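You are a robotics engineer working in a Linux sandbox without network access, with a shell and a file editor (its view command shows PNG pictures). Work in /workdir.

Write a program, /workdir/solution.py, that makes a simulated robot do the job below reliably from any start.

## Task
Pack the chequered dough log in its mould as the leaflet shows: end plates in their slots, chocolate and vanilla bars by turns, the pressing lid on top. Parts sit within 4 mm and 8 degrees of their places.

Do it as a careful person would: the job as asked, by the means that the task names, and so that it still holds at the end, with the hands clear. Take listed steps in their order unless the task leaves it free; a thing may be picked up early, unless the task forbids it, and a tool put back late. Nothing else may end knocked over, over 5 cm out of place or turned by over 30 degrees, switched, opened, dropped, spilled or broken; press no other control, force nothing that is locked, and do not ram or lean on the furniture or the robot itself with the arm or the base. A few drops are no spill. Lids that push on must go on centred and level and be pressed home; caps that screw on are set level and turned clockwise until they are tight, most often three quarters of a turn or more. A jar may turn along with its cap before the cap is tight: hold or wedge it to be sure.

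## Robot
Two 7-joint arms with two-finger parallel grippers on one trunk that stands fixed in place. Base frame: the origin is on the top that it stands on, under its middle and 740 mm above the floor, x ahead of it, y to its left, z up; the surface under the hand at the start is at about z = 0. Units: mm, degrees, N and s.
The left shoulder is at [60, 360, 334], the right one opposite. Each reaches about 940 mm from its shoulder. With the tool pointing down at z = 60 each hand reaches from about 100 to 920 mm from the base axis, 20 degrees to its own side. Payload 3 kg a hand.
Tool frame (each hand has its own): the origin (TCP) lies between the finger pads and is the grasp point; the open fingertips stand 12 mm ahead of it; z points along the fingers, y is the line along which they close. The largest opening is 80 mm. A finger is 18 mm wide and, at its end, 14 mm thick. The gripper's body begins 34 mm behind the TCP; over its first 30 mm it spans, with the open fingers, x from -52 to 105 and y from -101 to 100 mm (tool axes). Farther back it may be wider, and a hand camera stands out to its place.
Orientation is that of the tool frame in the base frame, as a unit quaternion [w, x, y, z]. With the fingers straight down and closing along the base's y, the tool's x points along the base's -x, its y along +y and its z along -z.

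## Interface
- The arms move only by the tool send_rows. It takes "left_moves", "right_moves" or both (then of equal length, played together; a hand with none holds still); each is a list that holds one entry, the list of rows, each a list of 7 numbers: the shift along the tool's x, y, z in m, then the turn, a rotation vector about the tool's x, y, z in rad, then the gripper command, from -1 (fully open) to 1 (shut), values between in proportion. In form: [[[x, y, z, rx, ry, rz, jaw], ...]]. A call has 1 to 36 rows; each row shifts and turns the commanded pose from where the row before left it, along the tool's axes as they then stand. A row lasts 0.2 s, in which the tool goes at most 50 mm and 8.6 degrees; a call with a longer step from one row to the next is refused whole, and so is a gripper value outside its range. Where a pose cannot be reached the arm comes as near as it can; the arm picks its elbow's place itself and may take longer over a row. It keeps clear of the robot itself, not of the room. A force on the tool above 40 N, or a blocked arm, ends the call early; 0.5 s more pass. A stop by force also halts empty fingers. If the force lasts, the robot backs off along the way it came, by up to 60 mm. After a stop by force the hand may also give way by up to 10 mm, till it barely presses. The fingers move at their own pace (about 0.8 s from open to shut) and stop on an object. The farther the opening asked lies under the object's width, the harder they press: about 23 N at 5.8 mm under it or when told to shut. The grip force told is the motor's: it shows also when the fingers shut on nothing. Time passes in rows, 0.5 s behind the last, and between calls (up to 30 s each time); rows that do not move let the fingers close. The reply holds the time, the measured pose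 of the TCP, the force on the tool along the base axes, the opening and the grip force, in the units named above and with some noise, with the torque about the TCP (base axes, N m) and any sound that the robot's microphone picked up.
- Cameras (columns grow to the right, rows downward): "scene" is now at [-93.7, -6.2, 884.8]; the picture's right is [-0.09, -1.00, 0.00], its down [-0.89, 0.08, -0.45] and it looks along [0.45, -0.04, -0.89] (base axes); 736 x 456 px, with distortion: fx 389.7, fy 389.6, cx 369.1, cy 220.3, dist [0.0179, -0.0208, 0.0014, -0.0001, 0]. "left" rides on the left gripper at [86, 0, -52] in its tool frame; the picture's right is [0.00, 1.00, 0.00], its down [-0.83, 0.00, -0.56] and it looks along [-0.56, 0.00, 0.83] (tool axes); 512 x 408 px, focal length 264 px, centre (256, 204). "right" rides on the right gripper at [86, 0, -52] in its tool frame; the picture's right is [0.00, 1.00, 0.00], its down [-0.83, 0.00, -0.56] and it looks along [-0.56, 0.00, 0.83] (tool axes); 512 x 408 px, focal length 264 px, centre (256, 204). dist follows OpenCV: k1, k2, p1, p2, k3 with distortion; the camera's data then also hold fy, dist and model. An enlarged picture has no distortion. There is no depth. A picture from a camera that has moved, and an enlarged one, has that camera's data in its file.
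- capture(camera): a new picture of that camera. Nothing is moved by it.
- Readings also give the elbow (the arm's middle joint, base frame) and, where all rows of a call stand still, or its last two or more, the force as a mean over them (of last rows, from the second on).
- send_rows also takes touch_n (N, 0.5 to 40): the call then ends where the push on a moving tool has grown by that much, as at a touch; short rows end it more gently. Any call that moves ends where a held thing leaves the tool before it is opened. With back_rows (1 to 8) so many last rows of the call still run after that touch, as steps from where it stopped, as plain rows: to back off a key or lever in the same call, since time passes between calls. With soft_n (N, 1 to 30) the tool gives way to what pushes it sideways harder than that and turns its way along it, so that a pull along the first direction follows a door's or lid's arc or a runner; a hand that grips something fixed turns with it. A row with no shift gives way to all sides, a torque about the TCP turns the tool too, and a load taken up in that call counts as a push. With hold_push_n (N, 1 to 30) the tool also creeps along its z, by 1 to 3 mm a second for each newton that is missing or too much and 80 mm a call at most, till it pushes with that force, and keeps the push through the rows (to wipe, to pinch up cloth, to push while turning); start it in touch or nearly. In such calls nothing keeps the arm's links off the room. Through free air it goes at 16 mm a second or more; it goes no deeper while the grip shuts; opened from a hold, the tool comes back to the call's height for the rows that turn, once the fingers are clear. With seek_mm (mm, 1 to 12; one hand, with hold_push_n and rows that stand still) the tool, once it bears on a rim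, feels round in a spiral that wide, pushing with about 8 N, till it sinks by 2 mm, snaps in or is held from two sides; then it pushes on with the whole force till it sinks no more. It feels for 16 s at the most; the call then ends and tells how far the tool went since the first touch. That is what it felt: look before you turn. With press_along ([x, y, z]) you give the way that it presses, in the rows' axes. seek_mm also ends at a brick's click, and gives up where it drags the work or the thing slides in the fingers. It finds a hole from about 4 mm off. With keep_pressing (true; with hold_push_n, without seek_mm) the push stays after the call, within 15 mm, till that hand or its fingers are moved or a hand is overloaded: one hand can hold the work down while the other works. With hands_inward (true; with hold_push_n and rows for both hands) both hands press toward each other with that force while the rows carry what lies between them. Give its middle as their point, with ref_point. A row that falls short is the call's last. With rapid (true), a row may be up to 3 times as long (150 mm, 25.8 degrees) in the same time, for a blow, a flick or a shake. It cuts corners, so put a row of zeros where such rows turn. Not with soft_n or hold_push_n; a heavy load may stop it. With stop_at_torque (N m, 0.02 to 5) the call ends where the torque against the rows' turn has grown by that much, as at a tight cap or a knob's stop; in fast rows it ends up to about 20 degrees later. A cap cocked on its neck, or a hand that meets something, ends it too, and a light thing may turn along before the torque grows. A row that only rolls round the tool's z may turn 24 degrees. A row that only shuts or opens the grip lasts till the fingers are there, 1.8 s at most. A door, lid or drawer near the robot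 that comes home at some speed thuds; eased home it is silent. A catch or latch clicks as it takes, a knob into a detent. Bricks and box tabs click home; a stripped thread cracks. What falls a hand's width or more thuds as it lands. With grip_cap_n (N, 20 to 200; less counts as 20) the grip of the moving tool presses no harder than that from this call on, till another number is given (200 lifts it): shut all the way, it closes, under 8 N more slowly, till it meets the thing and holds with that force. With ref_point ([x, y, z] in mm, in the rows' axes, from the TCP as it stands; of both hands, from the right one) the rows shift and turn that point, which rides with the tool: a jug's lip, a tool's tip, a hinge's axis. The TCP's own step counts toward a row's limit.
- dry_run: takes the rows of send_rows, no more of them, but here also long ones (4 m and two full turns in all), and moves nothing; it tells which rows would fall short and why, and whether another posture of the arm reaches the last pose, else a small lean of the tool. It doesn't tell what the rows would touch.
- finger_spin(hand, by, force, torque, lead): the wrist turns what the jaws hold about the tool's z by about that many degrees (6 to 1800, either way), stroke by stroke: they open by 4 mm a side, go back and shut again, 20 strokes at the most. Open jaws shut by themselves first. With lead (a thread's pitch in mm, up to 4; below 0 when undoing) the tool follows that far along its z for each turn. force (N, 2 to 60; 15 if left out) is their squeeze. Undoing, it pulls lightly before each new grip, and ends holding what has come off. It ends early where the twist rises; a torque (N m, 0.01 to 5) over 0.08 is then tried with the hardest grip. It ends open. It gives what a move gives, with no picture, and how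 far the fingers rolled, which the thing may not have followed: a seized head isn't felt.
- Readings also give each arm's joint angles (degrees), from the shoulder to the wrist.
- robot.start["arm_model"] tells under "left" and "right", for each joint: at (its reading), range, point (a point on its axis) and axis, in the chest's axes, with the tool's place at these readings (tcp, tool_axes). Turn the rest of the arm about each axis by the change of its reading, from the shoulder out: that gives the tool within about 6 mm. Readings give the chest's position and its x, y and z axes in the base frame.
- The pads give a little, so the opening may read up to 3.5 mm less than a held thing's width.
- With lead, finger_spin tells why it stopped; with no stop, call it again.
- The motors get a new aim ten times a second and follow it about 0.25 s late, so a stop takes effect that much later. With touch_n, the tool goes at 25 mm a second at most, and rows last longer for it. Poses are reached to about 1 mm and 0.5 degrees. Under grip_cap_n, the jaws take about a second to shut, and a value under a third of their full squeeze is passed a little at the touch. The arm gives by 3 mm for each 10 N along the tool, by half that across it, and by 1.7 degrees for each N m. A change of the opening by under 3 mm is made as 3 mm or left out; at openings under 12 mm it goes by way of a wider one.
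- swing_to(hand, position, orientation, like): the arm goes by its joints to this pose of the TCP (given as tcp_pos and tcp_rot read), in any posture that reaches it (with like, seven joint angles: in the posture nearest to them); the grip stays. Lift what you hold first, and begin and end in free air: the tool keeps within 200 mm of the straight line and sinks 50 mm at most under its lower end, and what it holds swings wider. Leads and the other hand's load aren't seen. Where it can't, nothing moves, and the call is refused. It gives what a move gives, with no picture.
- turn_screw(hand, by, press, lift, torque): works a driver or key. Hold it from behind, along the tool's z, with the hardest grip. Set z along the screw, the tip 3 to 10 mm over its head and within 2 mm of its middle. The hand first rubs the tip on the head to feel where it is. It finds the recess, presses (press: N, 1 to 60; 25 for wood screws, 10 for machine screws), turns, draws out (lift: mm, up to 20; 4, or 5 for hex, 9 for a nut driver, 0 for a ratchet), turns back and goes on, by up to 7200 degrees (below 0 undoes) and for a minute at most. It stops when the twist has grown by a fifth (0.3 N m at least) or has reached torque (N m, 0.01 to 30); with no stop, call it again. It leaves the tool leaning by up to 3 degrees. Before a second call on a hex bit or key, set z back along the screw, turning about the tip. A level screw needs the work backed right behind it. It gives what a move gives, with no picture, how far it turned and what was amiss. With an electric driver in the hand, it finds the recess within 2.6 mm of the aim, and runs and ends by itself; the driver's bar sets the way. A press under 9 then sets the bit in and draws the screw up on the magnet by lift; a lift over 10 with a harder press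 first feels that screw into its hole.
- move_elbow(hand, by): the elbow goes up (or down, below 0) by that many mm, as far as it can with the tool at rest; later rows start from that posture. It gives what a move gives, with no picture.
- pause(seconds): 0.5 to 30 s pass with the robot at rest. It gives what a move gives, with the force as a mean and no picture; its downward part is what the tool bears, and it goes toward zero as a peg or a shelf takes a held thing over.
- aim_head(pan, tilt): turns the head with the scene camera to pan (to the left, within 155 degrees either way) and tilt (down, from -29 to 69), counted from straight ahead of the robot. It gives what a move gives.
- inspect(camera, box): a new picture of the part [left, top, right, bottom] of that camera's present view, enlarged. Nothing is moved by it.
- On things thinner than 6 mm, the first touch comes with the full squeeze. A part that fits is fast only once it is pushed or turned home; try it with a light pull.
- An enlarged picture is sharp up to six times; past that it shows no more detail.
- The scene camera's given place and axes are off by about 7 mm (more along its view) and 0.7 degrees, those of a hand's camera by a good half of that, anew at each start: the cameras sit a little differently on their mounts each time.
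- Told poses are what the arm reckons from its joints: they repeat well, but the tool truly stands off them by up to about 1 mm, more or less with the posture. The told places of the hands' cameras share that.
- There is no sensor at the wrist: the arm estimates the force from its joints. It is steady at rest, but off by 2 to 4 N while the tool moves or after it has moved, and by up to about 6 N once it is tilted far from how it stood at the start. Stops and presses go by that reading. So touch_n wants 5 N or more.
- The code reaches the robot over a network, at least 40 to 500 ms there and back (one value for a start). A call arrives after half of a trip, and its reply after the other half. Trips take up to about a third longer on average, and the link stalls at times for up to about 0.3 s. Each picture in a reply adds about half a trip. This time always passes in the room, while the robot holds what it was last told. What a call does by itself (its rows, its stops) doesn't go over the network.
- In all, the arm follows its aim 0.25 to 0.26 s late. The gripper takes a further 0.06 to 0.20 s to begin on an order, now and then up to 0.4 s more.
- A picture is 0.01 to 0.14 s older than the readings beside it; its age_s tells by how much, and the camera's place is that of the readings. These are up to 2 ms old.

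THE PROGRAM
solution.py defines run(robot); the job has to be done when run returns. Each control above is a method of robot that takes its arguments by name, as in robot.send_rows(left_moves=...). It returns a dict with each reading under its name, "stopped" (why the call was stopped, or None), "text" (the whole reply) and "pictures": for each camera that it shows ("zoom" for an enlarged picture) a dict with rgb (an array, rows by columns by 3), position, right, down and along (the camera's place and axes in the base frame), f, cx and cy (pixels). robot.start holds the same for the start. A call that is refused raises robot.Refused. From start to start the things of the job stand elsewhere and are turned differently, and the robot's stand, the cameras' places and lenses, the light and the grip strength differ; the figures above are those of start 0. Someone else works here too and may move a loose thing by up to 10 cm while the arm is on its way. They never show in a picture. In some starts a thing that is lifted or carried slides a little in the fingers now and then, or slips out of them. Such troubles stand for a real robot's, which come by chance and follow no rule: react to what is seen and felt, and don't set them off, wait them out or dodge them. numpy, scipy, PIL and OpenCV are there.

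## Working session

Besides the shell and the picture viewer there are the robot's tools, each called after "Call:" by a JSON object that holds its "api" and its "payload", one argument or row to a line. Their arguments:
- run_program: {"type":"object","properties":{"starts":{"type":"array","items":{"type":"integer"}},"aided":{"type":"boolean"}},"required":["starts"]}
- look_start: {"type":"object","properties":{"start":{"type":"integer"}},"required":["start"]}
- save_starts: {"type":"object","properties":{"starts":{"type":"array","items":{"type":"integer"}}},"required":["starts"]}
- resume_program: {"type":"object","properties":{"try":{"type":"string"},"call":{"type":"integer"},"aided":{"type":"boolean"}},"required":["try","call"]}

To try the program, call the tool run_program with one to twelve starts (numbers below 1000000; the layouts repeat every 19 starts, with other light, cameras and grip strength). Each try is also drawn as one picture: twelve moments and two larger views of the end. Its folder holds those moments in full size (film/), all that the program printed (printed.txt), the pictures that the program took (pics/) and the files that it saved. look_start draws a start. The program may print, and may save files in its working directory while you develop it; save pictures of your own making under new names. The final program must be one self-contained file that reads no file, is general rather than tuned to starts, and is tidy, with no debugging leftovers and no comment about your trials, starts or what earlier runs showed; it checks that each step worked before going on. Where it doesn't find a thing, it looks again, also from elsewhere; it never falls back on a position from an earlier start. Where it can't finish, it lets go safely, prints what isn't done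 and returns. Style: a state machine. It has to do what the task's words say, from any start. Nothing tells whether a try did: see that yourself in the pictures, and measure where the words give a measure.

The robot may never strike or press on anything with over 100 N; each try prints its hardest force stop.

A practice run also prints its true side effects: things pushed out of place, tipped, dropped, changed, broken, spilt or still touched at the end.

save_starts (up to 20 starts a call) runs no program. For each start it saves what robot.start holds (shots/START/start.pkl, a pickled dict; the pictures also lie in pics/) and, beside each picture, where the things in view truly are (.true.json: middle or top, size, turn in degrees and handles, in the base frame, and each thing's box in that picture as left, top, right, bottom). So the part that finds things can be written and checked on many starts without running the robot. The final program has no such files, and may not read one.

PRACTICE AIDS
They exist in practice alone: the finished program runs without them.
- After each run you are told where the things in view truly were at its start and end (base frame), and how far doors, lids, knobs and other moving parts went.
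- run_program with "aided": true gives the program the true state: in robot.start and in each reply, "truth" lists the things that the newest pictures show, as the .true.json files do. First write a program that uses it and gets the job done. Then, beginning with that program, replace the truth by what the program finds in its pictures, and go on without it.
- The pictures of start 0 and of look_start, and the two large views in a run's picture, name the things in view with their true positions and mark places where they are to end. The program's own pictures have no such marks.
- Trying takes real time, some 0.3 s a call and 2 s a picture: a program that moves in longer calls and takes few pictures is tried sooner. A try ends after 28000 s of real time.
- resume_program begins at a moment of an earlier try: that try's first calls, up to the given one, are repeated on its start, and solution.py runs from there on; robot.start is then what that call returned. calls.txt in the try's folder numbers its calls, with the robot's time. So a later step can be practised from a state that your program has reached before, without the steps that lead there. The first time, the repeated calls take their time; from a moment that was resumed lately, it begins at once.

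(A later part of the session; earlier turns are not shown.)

```bash
cd /workdir; sed -n 500,600p runs/033_start68/log.txt | cut -c1-260; cat dev/debug.py
```

```text
   #363 l to [ 285.1 -323.7   56.5] off [ 0.4 -0.5  1.1] [-0.1 -0.  -0.1] F [0.5, -1.6, -2.1] w 28.0 0.0
   #364 l to [ 285.1 -323.7   32.5] off [0.  0.1 0.2] [-0.1  0.1 -0.1] F [-1.1, -1.8, -2.1] w 28.0 0.2
   #365 l to [ 285.1 -323.6   32.6] off [0.  0.1 0.3] [-0.1  0.1 -0.1] F [-1.0, -1.8, -1.9] w 17.5 1.0
   #366 l to [ 285.1 -323.5   52.8] off [-0.5 -0.1 -0.3] [ 0. -0. -0.] F [-1.6, 0.4, -4.0] w 17.5 1.7
   #367 l to [ 285.1 -323.5  144.8] off [-0.1  0.  -0.5] [ 0. -0. -0.] F [-2.8, -1.0, -1.5] w 17.5 1.3
   v368 settle_held vanilla bar 0.97 at [ 285.6 -323.9  131.2] moved [-0.6 -0.   0.8 -0.   0.4 -0.4] err [-0.4 -0.9  0.2] -0.5 tilt 0.4/0  
bring #368 t=471 cpu=82 bar 2 of layer 3
   #369 l to [369.1 -51.  143.9] off [-0.9  0.4  0.7] [-0.2 -0.1  0.2] F [-1.9, -0.9, -0.8] w 17.5 0.7
   #370 l to [369.1 -51.  129.9] off [-0.3  0.2  0.3] [-0.1 -0.2  0.1] F [-1.7, -3.2, -2.1] w 17.5 0.6
   v371 settle_held vanilla bar 0.90 at [368.4 -50.3 117.1] moved [-0.   0.1  0.   0.1 -0.1 -0. ] err [-1.6 -0.3  1.1] -0.1 tilt 0.3/1  
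   v371 fit mould 0.92 at [368.5 -50.7   0.1] moved [-0.2  0.3  0.1  0.  -0.  -0. ] err [-1.5 -0.7  0.1] -0.3 tilt 0.0/0  
lower #371 t=476 cpu=83 bar 2 of layer 3
   #372 l to [368.7 -51.2 129.7] off [-0.8  0.5 -0.2] [0.3 0.3 0.2] F [-0.7, -2.6, -1.5] w 17.5 0.8
   #373 l to [368.7 -51.2 101. ] off [-0.4 -0.   0.4] [0.3 0.1 0. ] F [-1.8, -3.7, -1.1] w 17.5 1.5
   #374 l to [368.7 -51.2 100. ] off [-0.2  0.3 -0.2] [0.2 0.2 0.1] F [-1.7, -3.5, -1.5] w 17.5 0.9
   #375 l to [368.7 -51.2  88. ] off [-0.5 -0.2  0. ] [0.3 0.1 0. ] F [-1.2, -2.1, -1.5] w 17.5 1.0
   #376 l to [368.5 -51.2  88. ] off [-0.2  0.2 -0.1] [-0.1 -0.3  0.1] F [-1.7, 0.9, -0.2] w 28.3 0.0
   #377 l to [368.5 -51.2 113. ] off [0.2 0.5 0.5] [-0.1 -0.2  0.1] F [-2.2, -1.5, -1.7] w 28.3 0.0
   #378 l to [368.5 -51.  152. ] off [-0.1 -0.2 -0.4] [-0.1 -0.1  0.1] F [-2.8, -1.7, -1.1] w 28.3 0.0
check #378 t=484 cpu=83 bar 2 of layer 3
   #379 l to [368.5 -80.7 200. ] off [-0.4  0.3  0.7] [-0.1  0.2 -0. ] F [-1.4, -1.0, -2.8] w 28.3 0.2
   #381 l to [308.5 -80.4 200. ] off [-0.6 -0.5  0.2] [-0.1  0.1 -0. ] F [-3.0, -0.9, -1.8] w 28.3 0.0
   v380 fit mould 0.89 at [368.8 -50.5   0.1] moved [ 0.2 -0.3  0.1  0.  -0.   0. ] err [-1.2 -0.5  0.1] -0.3 tilt 0.0/0  
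   v380 best_fit vanilla bar 0.98 at [369.2 -50.5  65.2] moved [-0.   0.1  0.1  0.1  0.2 -0.7] err [-0.8 -0.5  0.2] -1.0 tilt 0.2/0  
choose #382 t=487 cpu=84 bar 2 of layer 3
choose #382 t=487 cpu=84 bar 2 of layer 3
   plan right [224.1 264.9   9. ] cost 24 Drag [289.8 174.1   9.   -0.   -0.  110.4] 180 (-15, 30) 35.0
approach #382 t=487 cpu=96 bar 3 of layer 3
   #387 swing right [  49.   14.   22.  132.  -80.   12. -119.] off 1.3
   #388 r to [198.7 199.7 182.5] off [ 0.6 -0.1  0.2] [0.  0.1 0.1] F [-0.6, 0.3, 2.0] w 0.0 21.3
   #389 r to [198.9 199.7 182.6] off [ 0.4 -0.1  0. ] [0.  0.1 0.1] F [-0.6, 0.3, 2.0] w 28.0 0.0
   v390 settle chocolate bar 0.91 at [224.9 265.5   9. ] moved [ 0.7 -0.7  0.  -0.1 -0.   0.9] err [-0.1  1.5  0. ] 1.3 tilt 0.1/90  
   v390 fit board 0.99 at [373.1 199.2   0. ] moved [ 2.8 -5.3  0.  -0.   0.   0.7] err [ 4.1  2.2 -5. ] 0.9 tilt 0.0/0  
   v390 fit board 0.00 at [ 359.8 -310.1   -0. ] moved [0. 0. 0. 0. 0. 0.] err [  -9.2 -507.1   -5. ] -7.0 tilt 0.0/0  
   dry every row is in reach
close_in #391 t=512 cpu=97 bar 3 of layer 3
   #392 r to [201.2 199.8  62.9] off [ 0.9 -0.4  0.3] [-0.4 -0.5  0. ] F [0.9, 0.9, 2.1] w 28.0 0.1
   v393 settle chocolate bar 0.98 at [224.  264.6   9.1] moved [-1.   0.7  0.1  0.  -0.  -0.4] err [-1.   0.6  0.1] 0.9 tilt 0.1/90  
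   dry every row is in reach
nudge #394 t=514 cpu=97 bar 3 of layer 3
   #395 r to [206.6 209.4  44.2] off [ 0.1 -0.   0.5] [ 0.1  0.2 -0. ] F [0.3, 0.8, 2.0] w 28.0 0.1
   #396 r to [213.4 219.7  25.4] off [ 0.3 -0.7  0.4] [ 0.1  0.2 -0. ] F [0.1, 0.8, 2.1] w 28.0 0.1
   #397 r to [213.5 219.5  25.5] off [ 0.2 -0.5  0.4] [ 0.1  0.2 -0. ] F [0.4, 0.8, 2.7] w 17.5 1.4
   STOPPED send_rows stopped in row 1 (right hand): the held thing left the tool; the commanded pose is now the measured one
   #398 r to [303.9 130.2  38.3] off [-89.7  89.5  -0.1] [  0.1   0.2 -30. ] F [0.4, 1.0, 0.7] w 17.1 0.8
   #399 r to [214.2 219.7  38.2] off [0. 0. 0.] [0. 0. 0.] F [0.4, 0.9, 0.7] w 28.3 0.0
   #400 r to [206.8 208.1  89.1] off [-0.3 -0.5 -0.7] [-0.1 -0.1  0. ] F [-0.3, 0.1, 1.7] w 28.3 0.0
   #401 r to [209.1 129.4 206.3] off [-0.2  0.3  0.2] [0.  0.1 0.1] F [-1.2, -0.1, -0.2] w 28.3 0.0
   v402 fit board 0.96 at [372.6 199.6   0. ] moved [ 0.4  0.5  0.   0.  -0.   0.1] err [ 3.6  2.6 -5. ] 0.9 tilt 0.0/0  
   v402 fit board 0.00 at [ 359.8 -310.1   -0. ] moved [0. 0. 0. 0. 0. 0.] err [  -9.2 -507.1   -5. ] -7.0 tilt 0.0/0  
   v402 settle chocolate bar 0.10 at [194.2 263.    9. ] moved [ 1.6  6.6 -0.1  0.1  0.   0.6] err [-29.8  -1.    0. ] 31.5 tilt 0.0/90  
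   v402 settle chocolate bar 0.93 at [223.7 264.3   9. ] moved [-2.8  0.7  0.  -0.1 -0.1  0.8] err [-0.3  0.3  0. ] 0.8 tilt 0.2/90  
choose #402 t=524 cpu=99 bar 3 of layer 3
   plan right [223.7 264.3   9. ] cost 39 Drag [290.1 173.9   9.   -0.   -0.2 110.8] 180 (-15, 30) 35.0
approach #402 t=524 cpu=113 bar 3 of layer 3
   #403 swing right [  49.   14.   22.  132.  -81.   12. -119.] off 0.4
   #404 r to [199.3 198.6 182.5] off [ 0.  -0.1  0. ] [0. 0. 0.] F [0.6, -0.1, 1.6] w 0.0 19.4
   #405 r to [199.3 198.6 182.5] off [ 0.  -0.1 -0.1] [0. 0. 0.] F [0.6, 0.0, 1.6] w 28.0 0.1
   v406 settle chocolate bar 0.86 at [224.4 264.    9. ] moved [-0.2 -0.6 -0.   0.   0.   0.1] err [ 0.4 -0.   0. ] 0.8 tilt 0.1/90  
   v406 fit board 0.99 at [373.2 199.1   0. ] moved [-0.5 -0.6  0.   0.   0.  -0. ] err [ 4.2  2.1 -5. ] 0.9 tilt 0.0/0  
   v406 fit board 0.00 at [ 359.8 -310.1   -0. ] moved [0. 0. 0. 0. 0. 0.] err [  -9.2 -507.1   -5. ] -7.0 tilt 0.0/0  
   dry every row is in reach
close_in #407 t=543 cpu=113 bar 3 of layer 3
   #408 r to [200.  198.5  62.9] off [ 0.9 -0.7 -0.1] [-0.3  0.1 -0.1] F [-0.4, 0.6, 2.3] w 28.0 0.1
   v409 settle chocolate bar 0.98 at [223.6 264.4   9.1] moved [ 0.3  0.8  0.   0.1  0.  -0.5] err [-0.4  0.4  0.1] 0.3 tilt 0.1/90  
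   dry every row is in reach
nudge #410 t=545 cpu=114 bar 3 of layer 3
   #411 r to [205.6 209.4  44.2] off [ 0.2 -0.8  0.2] [-0.2 -0.1 -0. ] F [-0.8, 0.8, 2.9] w 28.0 0.0
   #412 r to [212.5 219.7  25.4] off [ 1.  -0.5 -0.2] [-0.2 -0.1 -0. ] F [0.0, 0.9, 3.3] w 28.0 0.0
   #413 r to [212.8 219.5  25.3] off [ 0.6 -0.4  0.1] [-0.1 -0.  -0. ] F [-0.3, 1.1, 3.8] w 17.5 1.7
   STOPPED send_rows stopped in row 1 (right hand): the held thing left the tool; the commanded pose is now the measured one
   #414 r to [302.1 129.3  38.3] off [-89.2  90.7  -2.2] [ -0.2  -0.2 -30. ] F [0.1, 1.5, 1.8] w 17.1 0.6
   #415 r to [212.9 219.9  36.1] off [ 0.  -0.2  0. ] [-0.2  0.  -0.1] F [0.1, 1.3, 2.0] w 28.3 0.1
   #416 r to [205.1 208.7  87. ] off [-0.1  0.1 -0.3] [-0.1  0.2  0. ] F [-1.5, 0.5, 1.6] w 28.3 0.1
   #417 r to [206.9 129.5 206.3] off [0.6 0.4 0.2] [-0.1  0.1  0.1] F [-1.6, -1.1, 0.8] w 28.3 0.0
   v418 fit board 0.91 at [372.8 200.    0. ] moved [ 0.9  0.4  0.   0.  -0.   0.1] err [ 3.8  3.  -5. ] 1.0 tilt 0.0/0  
   v418 fit board 0.00 at [ 359.8 -310.1   -0. ] moved [0. 0. 0. 0. 0. 0.] err [  -9.2 -507.1   -5. ] -7.0 tilt 0.0/0  
   v418 settle chocolate bar 0.17 at [200.2 256.4  19. ] moved [-7.2  2.4 10.   0.1 -0.   8.9] err [-29.8  -5.6  10. ] 37.3 tilt 0.0/90  
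   v418 settle chocolate bar 0.91 at [229.4 263.4   9. ] moved [-3.7  1.5  0.  -0.1 -0.1 -5.6] err [-0.6  1.4  0. ] 0.4 tilt 0.1/90  
choose #418 t=554 cpu=115 bar 3 of layer 3
search #418 t=554 cpu=115 bar 3 of layer 3
   v427 fit board 0.75 at [372.  196.7   0. ] moved [-3.3  0.6 -0.   0.  -0.  -1. ]   
   v427 fit board 0.99 at [ 360.5 -312.1   -0. ] moved [-1.8 -1.1 -0.   0.   0.  -0.2]   
   v427 settle chocolate bar 0.85 at [229.5 262.7   9. ] moved [-2.7  2.   0.  -0.  -0.   1.3] err [-0.5  0.7  0. ] -0.7 tilt 0.0/90  
   v427 settle chocolate bar 0.47 at [ 211.8 -321.     9. ] moved [ 2.1 -0.4  0.   0.   0.  -1.2] err [-139.2 -270.   -20. ] -11.2 tilt 0.0/0  
   v427 settle chocolate bar 0.42 at [297.6 -13.2   9. ] moved [ 1.9 -2.6  0.   0.   0.   1.8] err [-53.4  37.8 -20. ] -0.2 tilt 0.0/0  
   v427 settle chocolate bar 0.48 at [603.7 148.6   9. ] moved [ 1.1  2.4 -0.   0.   0.  -1.8] err [214.7 199.6 -56. ] -83.8 tilt 0.0/0  
   v427 settle chocolate bar 0.40 at [ 528.2 -111.9    9. ] moved [-5.8 -2.4  0.  -0.   0.   1. ] err [139.2 -60.9 -56. ] -1.0 tilt 0.0/0  
   v427 settle chocolate bar 0.47 at [297.7 -75.4   9. ] moved [ 9.4  4.6  0.  -0.  -0.   2. ] err [-53.3 -24.4 -20. ] 0.0 tilt 0.0/0  
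   v427 settle chocolate bar 0.24 at [ 285.9 -663.3    9. ] moved [ 3.4 -0.5 -0.   0.  -0.   1.2] err [ -65.1 -612.3  -20. ] 47.2 tilt 0.0/0  
   v427 settle chocolate bar 0.40 at [ 225.4 -252.     9. ] moved [ 1.1 -0.2  0.  -0.   0.  -1.1] err [-125.6 -201.   -20. ] -11.1 tilt 0.0/0  
   v427 settle chocolate bar 0.13 at [246.8 460.4   9. ] moved [-0.4 -0.9 -0.  -0.  -0.  -2.9] err [ 16.8 198.4  -0. ] -4.9 tilt 0.0/90  
choose #427 t=562 cpu=125 bar 3 of layer 3
   plan right [229.5 262.7   9. ] cost 40 Drag [296.7 172.9   9.   -0.   -0.  111.3] 180 (-15, 15) 35.0
approach #427 t=562 cpu=137 bar 3 of layer 3
   #430 swing right [   6.   46.   77.  124.  -80.   56. -135.] off 2.2
   #431 r to [206.  207.6 186.4] off [ 0.1  0.  -0.1] [-0.1  0.1 -0.2] F [0.2, 1.8, 1.2] w 0.0 19.9
   #432 r to [206.1 207.6 186.4] off [ 0.1  0.  -0.1] [-0.   0.1 -0.1] F [0.2, 1.7, 1.2] w 28.0 0.0
   v433 settle chocolate bar 0.87 at [229.8 263.1   9. ] moved [ 0.5 -0.2  0.  -0.1  0.   0.8] err [-0.2  1.1  0. ] 0.1 tilt 0.1/90  
   v433 fit board 0.95 at [372.4 199.    0. ] moved [ 2.3 -0.3  0.   0.   0.   0.8] err [ 3.4  2.  -5. ] 0.8 tilt 0.0/0  
   v433 fit board 0.00 at [ 360.5 -312.1   -0. ] moved [0. 0. 0. 0. 0. 0.] err [  -8.5 -509.1   -5. ] -7.2 tilt 0.0/0  


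# ======== development only
import time, pickle, traceback
np.set_printoptions(precision=1, suppress=True, linewidth=200)
LOG = open('log.txt', 'w'); DBG = {'truth': None, 'n': 0, 'clock': 0, 'fits': []}
def log(*a): print(*a, file=LOG, flush=True)
def six(T): return np.array([*T[:3, 3], *turn_vector(T[:3, :3])])
KIND = {'chocolate dough bar': CHOCOLATE, 'vanilla dough bar': VANILLA, 'end plate': PLATE, 'pressing lid': LID, 'log mould': MOULD, 'dough bar board': BOARD, 'mould parts board': BOARD}
def err(t):
    c = [q for q in DBG['truth'] or [] if KIND.get(q['name']) and KIND[q['name']].name == t.shape.name]
    if not c: return ''
    q = min(c, key=lambda q: np.linalg.norm(np.array(q['centre']) - t.pose[:3, 3]))
    return f"err {t.pose[:3,3] - q['centre'] + (0, 0, 43 * (t.shape is MOULD))} {(yaw_of(t.pose) - q['yaw'] + 90) % 180 - 90:.1f} tilt {tilt_of(t.pose):.1f}/{q['tilt']}"
class Spy:
    def __init__(s, r): s.r = r; s.start = r.start; s.Refused = r.Refused
    def __getattr__(s, name):
        def call(**kw):
            r = getattr(s.r, name)(**kw); DBG['n'] += 1
            DBG['clock'] = r.get('clock', DBG['clock'])
            if 'truth' in r and r.get('pictures'): DBG['truth'] = r['truth']
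            DBG['last'] = r if 'clock' in r else DBG.get('last')
            if r.get('stopped'): log('   STOPPED', name, r['stopped'])
            if name == 'dry_run': log('   dry', r['text'][:200])
            return r
        return call
def wrap(owner, name, after):
    f = getattr(owner, name) if owner else globals()[name]
    def g(*a, **k):
        r = f(*a, **k); after(r, *a, **k); return r
    g.__name__ = name
    setattr(owner, name, g) if owner else globals().__setitem__(name, g)
wrap(Job, 'examine', lambda r, job, shape, spot: log('   examined', shape.name, spot))
def after_move(r, arm, *way, **k):
    L = DBG['last']; e = arm.pose @ inverse(way[-1])
    log(f"   #{DBG['n']} {arm.name[0]} to {way[-1][:3,3]} off {arm.pose[:3,3] - way[-1][:3,3]} {turn_vector(e[:3,:3])} F {L[arm.name + '_wrist_force']} w {arm.width} {L[arm.name + '_grasp_force']}")
wrap(Arm, 'try_move', after_move)
wrap(Arm, 'swing', lambda r, arm, goal, o: np.abs(goal - Arm.PARK).max() > 1 and log(f"   #{DBG['n']} swing {arm.name} {goal.round()} off {np.abs(arm.q - goal).max():.1f}"))
def drawn(view, t, others):
    im = view.__dict__.setdefault('im', np.clip(view.rgb - 8, 0, 255).astype('u1')[:, :, ::-1].copy())
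    P, N, off, c, g = view.match(t, others, 1.0)
    for q, k in zip(view.pixels(carry(inverse(view.pose), P))[0], (c > FAINT) & (np.abs(off) < .3 + .6 * g)):
        cv2.circle(im, (int(q[0] * 16), int(q[1] * 16)), 14, (0, 255, 0) if k else (0, 0, 255), -1, cv2.LINE_AA, shift=4)
    cv2.imwrite(f'v{view.n:03d}.jpg', im)
wrap(View, '__init__', lambda r, v, *a: setattr(v, 'n', DBG['n']))
DEPTH = [0]
def traced(name, views_of, others_of):
    f = globals()[name]
    def g(t, *a, **k):
        DEPTH[0] += 1; first = t.pose
        try: r = f(t, *a, **k)
        finally: DEPTH[0] -= 1
        if not DEPTH[0]:
            v = views_of(a)[0]; drawn(v, t, others_of(a))
            log(f"   v{v.n} {name} {t.shape.name} {r:.2f} at {t.pose[:3,3]} moved {six(inverse(t.pose if first is None else first) @ t.pose)} {err(t)}", 'TUMBLED' * t.tumbled, six(v.camera.fix).round(2) if name == 'correct_camera' else '')
            DBG['fits'].append((v.n, name, t.shape.name, first, t.pose, v.camera.fix, [(o.shape.name, o.pose) for o in others_of(a)]))
        return r
    globals()[name] = g
traced('best_fit', lambda a: a[0], lambda a: a[1]); traced('fit', lambda a: a[0], lambda a: a[1]); traced('settle', lambda a: a[0], lambda a: a[1])
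traced('settle_held', lambda a: [a[0]], lambda a: [a[1]]); traced('correct_camera', lambda a: a[0], lambda a: [])
wrap(Job, 'choose', lambda r, job: r.__name__ == 'approach' and (lambda p: log('   plan', p.arm.name, p.part.pose[:3, 3], f'cost {p.cost:.0f}', *((type(p).__name__, six(p.track()[-1]), p.yaw, p.lean, p.rise) if isinstance(p, Push) else (six(p.grip @ DOWNWARD), p.opening, p.aside))))(job.plan))
def state(name):
    f = getattr(Job, name)
    def g(self):
        log(f"{name} #{DBG['n']} t={DBG['clock']:.0f} cpu={time.process_time():.0f}", self.place and self.place.name)
        try: return f(self)
        except Exception as e: log('  !!', repr(e)); raise
    g.__name__ = name; setattr(Job, name, g)
for n in ('get_bearings', 'search', 'choose', 'approach', 'close_in', 'grasp', 'bring', 'lower', 'check', 'recover', 'finish', 'nudge', 'put_back', 'revisit'):
    if hasattr(Job, n): state(n)
def run(robot):
    job = Job(Spy(robot))
    try: job.run()
    except Exception: log(traceback.format_exc()); print(traceback.format_exc()[-600:])
    pickle.dump(DBG['fits'], open('fits.pkl', 'wb'))
```

```bash
cd /workdir; sed -n '500,$p' runs/033_start68/log.txt | grep -n "plan \|STOPPED\|w 17\.\|!!" | cut -c1-200
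```

```text
3:   #365 l to [ 285.1 -323.6   32.6] off [0.  0.1 0.3] [-0.1  0.1 -0.1] F [-1.0, -1.8, -1.9] w 17.5 1.0
4:   #366 l to [ 285.1 -323.5   52.8] off [-0.5 -0.1 -0.3] [ 0. -0. -0.] F [-1.6, 0.4, -4.0] w 17.5 1.7
5:   #367 l to [ 285.1 -323.5  144.8] off [-0.1  0.  -0.5] [ 0. -0. -0.] F [-2.8, -1.0, -1.5] w 17.5 1.3
8:   #369 l to [369.1 -51.  143.9] off [-0.9  0.4  0.7] [-0.2 -0.1  0.2] F [-1.9, -0.9, -0.8] w 17.5 0.7
9:   #370 l to [369.1 -51.  129.9] off [-0.3  0.2  0.3] [-0.1 -0.2  0.1] F [-1.7, -3.2, -2.1] w 17.5 0.6
13:   #372 l to [368.7 -51.2 129.7] off [-0.8  0.5 -0.2] [0.3 0.3 0.2] F [-0.7, -2.6, -1.5] w 17.5 0.8
14:   #373 l to [368.7 -51.2 101. ] off [-0.4 -0.   0.4] [0.3 0.1 0. ] F [-1.8, -3.7, -1.1] w 17.5 1.5
15:   #374 l to [368.7 -51.2 100. ] off [-0.2  0.3 -0.2] [0.2 0.2 0.1] F [-1.7, -3.5, -1.5] w 17.5 0.9
16:   #375 l to [368.7 -51.2  88. ] off [-0.5 -0.2  0. ] [0.3 0.1 0. ] F [-1.2, -2.1, -1.5] w 17.5 1.0
27:   plan right [224.1 264.9   9. ] cost 24 Drag [289.8 174.1   9.   -0.   -0.  110.4] 180 (-15, 30) 35.0
43:   #397 r to [213.5 219.5  25.5] off [ 0.2 -0.5  0.4] [ 0.1  0.2 -0. ] F [0.4, 0.8, 2.7] w 17.5 1.4
44:   STOPPED send_rows stopped in row 1 (right hand): the held thing left the tool; the commanded pose is now the measured one
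45:   #398 r to [303.9 130.2  38.3] off [-89.7  89.5  -0.1] [  0.1   0.2 -30. ] F [0.4, 1.0, 0.7] w 17.1 0.8
54:   plan right [223.7 264.3   9. ] cost 39 Drag [290.1 173.9   9.   -0.   -0.2 110.8] 180 (-15, 30) 35.0
70:   #413 r to [212.8 219.5  25.3] off [ 0.6 -0.4  0.1] [-0.1 -0.  -0. ] F [-0.3, 1.1, 3.8] w 17.5 1.7
71:   STOPPED send_rows stopped in row 1 (right hand): the held thing left the tool; the commanded pose is now the measured one
72:   #414 r to [302.1 129.3  38.3] off [-89.2  90.7  -2.2] [ -0.2  -0.2 -30. ] F [0.1, 1.5, 1.8] w 17.1 0.6
94:   plan right [229.5 262.7   9. ] cost 40 Drag [296.7 172.9   9.   -0.   -0.  111.3] 180 (-15, 15) 35.0
110:   #440 r to [220.2 217.   24.5] off [ 0.1 -0.  -0. ] [0.1 0.1 0. ] F [1.1, -0.4, 1.7] w 17.5 1.9
111:   STOPPED send_rows stopped in row 1 (right hand): the held thing left the tool; the commanded pose is now the measured one
112:   #441 r to [312.9 129.9  37.6] off [-92.6  87.1  -8.9] [  0.1   0.1 -29.9] F [0.9, 0.2, 0.5] w 17.1 0.5
121:   plan left [230.8 263.2   9. ] cost 32 Drag [281.1 221.5   9.    0.   -0.1 113. ] 180 (-15, 45) 35.0
137:   #462 l to [220.6 215.9  26.2] off [ 0.2 -0.2  0.5] [-0.2  0.1 -0. ] F [-1.8, -2.1, -1.8] w 17.5 1.3
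138:   STOPPED send_rows stopped in row 1 (left hand): the held thing left the tool; the commanded pose is now the measured one
139:   #463 l to [294.2 174.9  39. ] off [-73.3  41.1  -9.2] [ -0.2   0.1 -30. ] F [-3.9, -0.2, -3.4] w 17.5 0.9
160:   plan right [229.7 262.1   9. ] cost 35 Drag [279.7 220.    9.    0.   -0.  112.5] 0 (-15, -15) 35.0
176:   #487 r to [220.3 217.3  24.6] off [ 0.2 -0.1  0.3] [ 0.  -0.2  0.1] F [1.1, 0.4, 1.4] w 17.5 1.8
177:   STOPPED send_rows stopped in row 1 (right hand): the held thing left the tool; the commanded pose is now the measured one
178:   #488 r to [294.5 177.6  37.6] off [-74.1  39.4  -9.4] [  0.   -0.2 -29.9] F [0.9, 0.5, 0.2] w 17.1 0.6
201:   plan right [232.4 261.1   9. ] cost 45 Drag [305.7 176.2   9.    0.    0.  115.3] 180 (-15, 15) 35.0
217:   #513 r to [223.3 215.6  24.6] off [-0.2  0.   0.2] [ 0.2  0.1 -0.1] F [1.0, 0.1, 1.8] w 17.8 1.7
218:   STOPPED send_rows stopped in row 1 (right hand): the held thing left the tool; the commanded pose is now the measured one
219:   #514 r to [319.  131.6  37.6] off [-95.2  84.   -3.1] [  0.3   0.1 -30.1] F [0.3, 0.4, 0.4] w 17.1 0.6
228:   plan right [234.4 260.6   9. ] cost 36 Drag [309.8 177.6   9.    0.    0.  116.7] 180 (-15, 0) 35.0
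244:   #529 r to [228.4 213.4  23.9] off [0.3 0.1 0. ] [ 0.1 -0.  -0. ] F [1.3, 1.3, 1.9] w 17.5 1.5
245:   STOPPED send_rows stopped in row 1 (right hand): the held thing left the tool; the commanded pose is now the measured one
246:   #530 r to [327.4 133.9  36.9] off [-99.   79.7  -8.4] [  0.1   0.2 -30.1] F [1.7, 1.4, 0.6] w 17.5 1.2
253:   plan right [210.4 255.8   9. ] cost 26 [  0.   0.  14.   0. -10.   0.] 28 0
264:   plan right [234.1 261.1   9. ] cost 35 Drag [287.  222.8   9.   -0.1   0.1 116.7] 0 (-15, 0) 35.0
280:   #554 r to [227.4 214.5  23.6] off [-0.1  0.4 -0.4] [ 0.2  0.1 -0.1] F [0.5, -0.6, 2.2] w 17.5 1.5
281:   STOPPED send_rows stopped in row 1 (right hand): the held thing left the tool; the commanded pose is now the measured one
282:   #555 r to [303.7 178.9  36.9] off [-76.5  35.9  -3. ] [  0.3   0.1 -30.2] F [0.4, 0.0, 0.8] w 17.5 1.4
291:   plan right [232.1 259.7   9. ] cost 30 Drag [305.4 174.9   9.    0.   -0.1 115.3] 180 (-15, 15) 35.0
307:   #574 r to [225.8 213.1  24.6] off [-0.1 -0.2  0.2] [0. 0. 0.] F [1.2, -0.4, 2.7] w 17.5 1.9
308:   STOPPED send_rows stopped in row 1 (right hand): the held thing left the tool; the commanded pose is now the measured one
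309:   #575 r to [322.9 131.   37.6] off [-97.   81.6  -8.7] [  0.    0.  -29.9] F [1.9, -1.0, 1.3] w 17.1 0.8
318:   plan right [233.5 259.9   9. ] cost 25 Drag [286.2 221.3   9.   -0.    0.  116.4] 0 (-15, -15) 35.0
334:   #595 r to [226.9 214.   24.6] off [0.  0.5 0.3] [ 0.1 -0.2 -0.3] F [1.0, -0.2, 2.5] w 17.5 1.6
335:   STOPPED send_rows stopped in row 1 (right hand): the held thing left the tool; the commanded pose is now the measured one
336:   #596 r to [303.3 178.3  37.6] off [-76.2  35.6  -1.3] [  0.2  -0.3 -30.2] F [0.9, 0.1, 2.0] w 17.5 1.2
345:   plan right [234.7 253.6  19. ] cost 32 [  0.    0.   14.5   0.  -20.    0. ] 28 0
353:  !! Setback('the right hand has no room at the chocolate bar')
357:   plan left [233.7 259.    9. ] cost 28 Drag [286.7 220.9   9.    0.1  -0.1 117. ] 180 (-15, 45) 35.0
373:   STOPPED send_rows stopped in row 1 (left hand): the held thing left the tool; the commanded pose is now the measured one
374:   #620 l to [224.8 210.9  26.1] off [-0.3  0.3  0.3] [0.1 0.1 0.1] F [-2.6, -3.5, -0.9] w 17.5 0.9
375:   #621 l to [300.9 174.2  39. ] off [-0.7  0.1 -0.6] [-0.2 -0.  -0.3] F [-2.0, -2.6, -2.4] w 17.1 0.0
411:   plan right [215.1 247.6   9. ] cost 17 Drag [273.9 219.2   9.    0.   -0.  126.9] 0 (-15, -15) 35.0
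427:   #665 r to [218.1 202.4  24.5] off [-0.5  0.2 -0.1] [0.  0.1 0. ] F [0.5, -0.9, 2.8] w 17.1 0.6
428:   #666 r to [300.  181.9  37.6] off [ 0.3 -0.4  1. ] [ 0.1  0.  -0.1] F [1.0, -0.7, 3.9] w 17.1 0.3
436:   plan right [279.7 222.6  19. ] cost 12 [ 0.   0.  13.5  0.   0.   0. ] 28 0
452:   #682 r to [279.1 222.1  32.6] off [ 0.  -0.4 -0.1] [0.  0.1 0. ] F [0.6, -0.7, 2.1] w 17.5 1.5
453:   #683 r to [279.2 221.8  52.7] off [-0.2  0.1 -0.3] [-0.  0.  0.] F [0.7, -0.5, 1.2] w 17.8 1.8
454:   #684 r to [279.2 221.8 144.7] off [-0.3 -0.9 -0.1] [-0.   0.  -0.1] F [1.4, 0.0, -0.3] w 17.8 1.7
457:   #686 r to [350.2 -50.6 143.7] off [ 0.4 -0.3 -0.3] [-0.2 -0.2  0.2] F [0.8, -0.5, 1.5] w 17.8 2.1
458:   #687 r to [350.2 -50.6 129.7] off [ 0.3  0.  -0.4] [-0.2 -0.   0.2] F [0.7, -0.5, 1.3] w 17.8 2.5
462:   #689 r to [353.1 -48.7 129.9] off [-0.3 -0.1 -0.5] [ 0.2  0.  -0.2] F [0.1, -0.5, 1.1] w 17.8 2.6
463:   #690 r to [353.1 -48.7 101.5] off [-0.2 -0.3 -0.4] [ 0.2  0.  -0.2] F [0.8, 0.6, 0.6] w 17.8 2.0
464:   #691 r to [352.  -48.8 100.5] off [-0.2 -0.5  0.4] [ 0.2  0.  -0.2] F [1.1, 0.5, 0.8] w 17.8 2.6
465:   #692 r to [352.  -48.8  88.5] off [0.4 0.1 0.1] [-0.1 -0.   0. ] F [0.3, -0.1, 0.7] w 17.8 3.0
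476:   plan right [ 448.6 -221.5   27.9] cost 3 [0. 0. 9. 0. 0. 0.] 28 0
492:   #712 r to [ 445.4 -220.9   36.8] off [-0.1 -0.  -0.1] [-0.2 -0.  -0.1] F [1.5, -1.2, 1.9] w 17.8 27.4
493:   #713 r to [ 445.2 -221.4   56.7] off [-0.4 -0.6 -0.8] [-0.3  0.  -0.1] F [0.9, -0.7, -0.5] w 17.8 26.4
494:   #714 r to [ 445.2 -221.4  149. ] off [-0.6 -0.1 -0.4] [-0.3  0.  -0.1] F [0.4, -0.7, 0.2] w 17.8 26.5
497:   #716 r to [371.2 -49.2 148.4] off [-0.2  0.8 -0.3] [-0.  -0.2  0.1] F [0.5, -1.3, 0.7] w 17.8 26.8
498:   #717 r to [371.2 -49.2 134.4] off [-0.1  0.8  0.2] [-0.  -0.2  0.3] F [0.7, -1.0, 0.6] w 17.8 27.0
502:   #719 r to [370.7 -48.2 134.4] off [ 0.3  0.2 -0.1] [-0.1  0.1 -0.1] F [1.0, -0.8, 0.7] w 17.8 27.2
503:   #720 r to [370.7 -48.2 114.4] off [-0.2 -0.2 -0.2] [ 0.3  0.1 -0.1] F [0.6, -0.4, -0.5] w 17.8 26.9
504:   #721 r to [370.7 -48.2 113.4] off [ 0.5 -0.2  0.3] [ 0.3  0.1 -0.1] F [0.9, -0.2, -0.8] w 17.8 26.7
505:   #722 r to [370.7 -48.2 101.4] off [-0.6  0.1  0.1] [-0.1  0.1 -0.1] F [0.9, -0.3, 0.0] w 17.8 27.0
```

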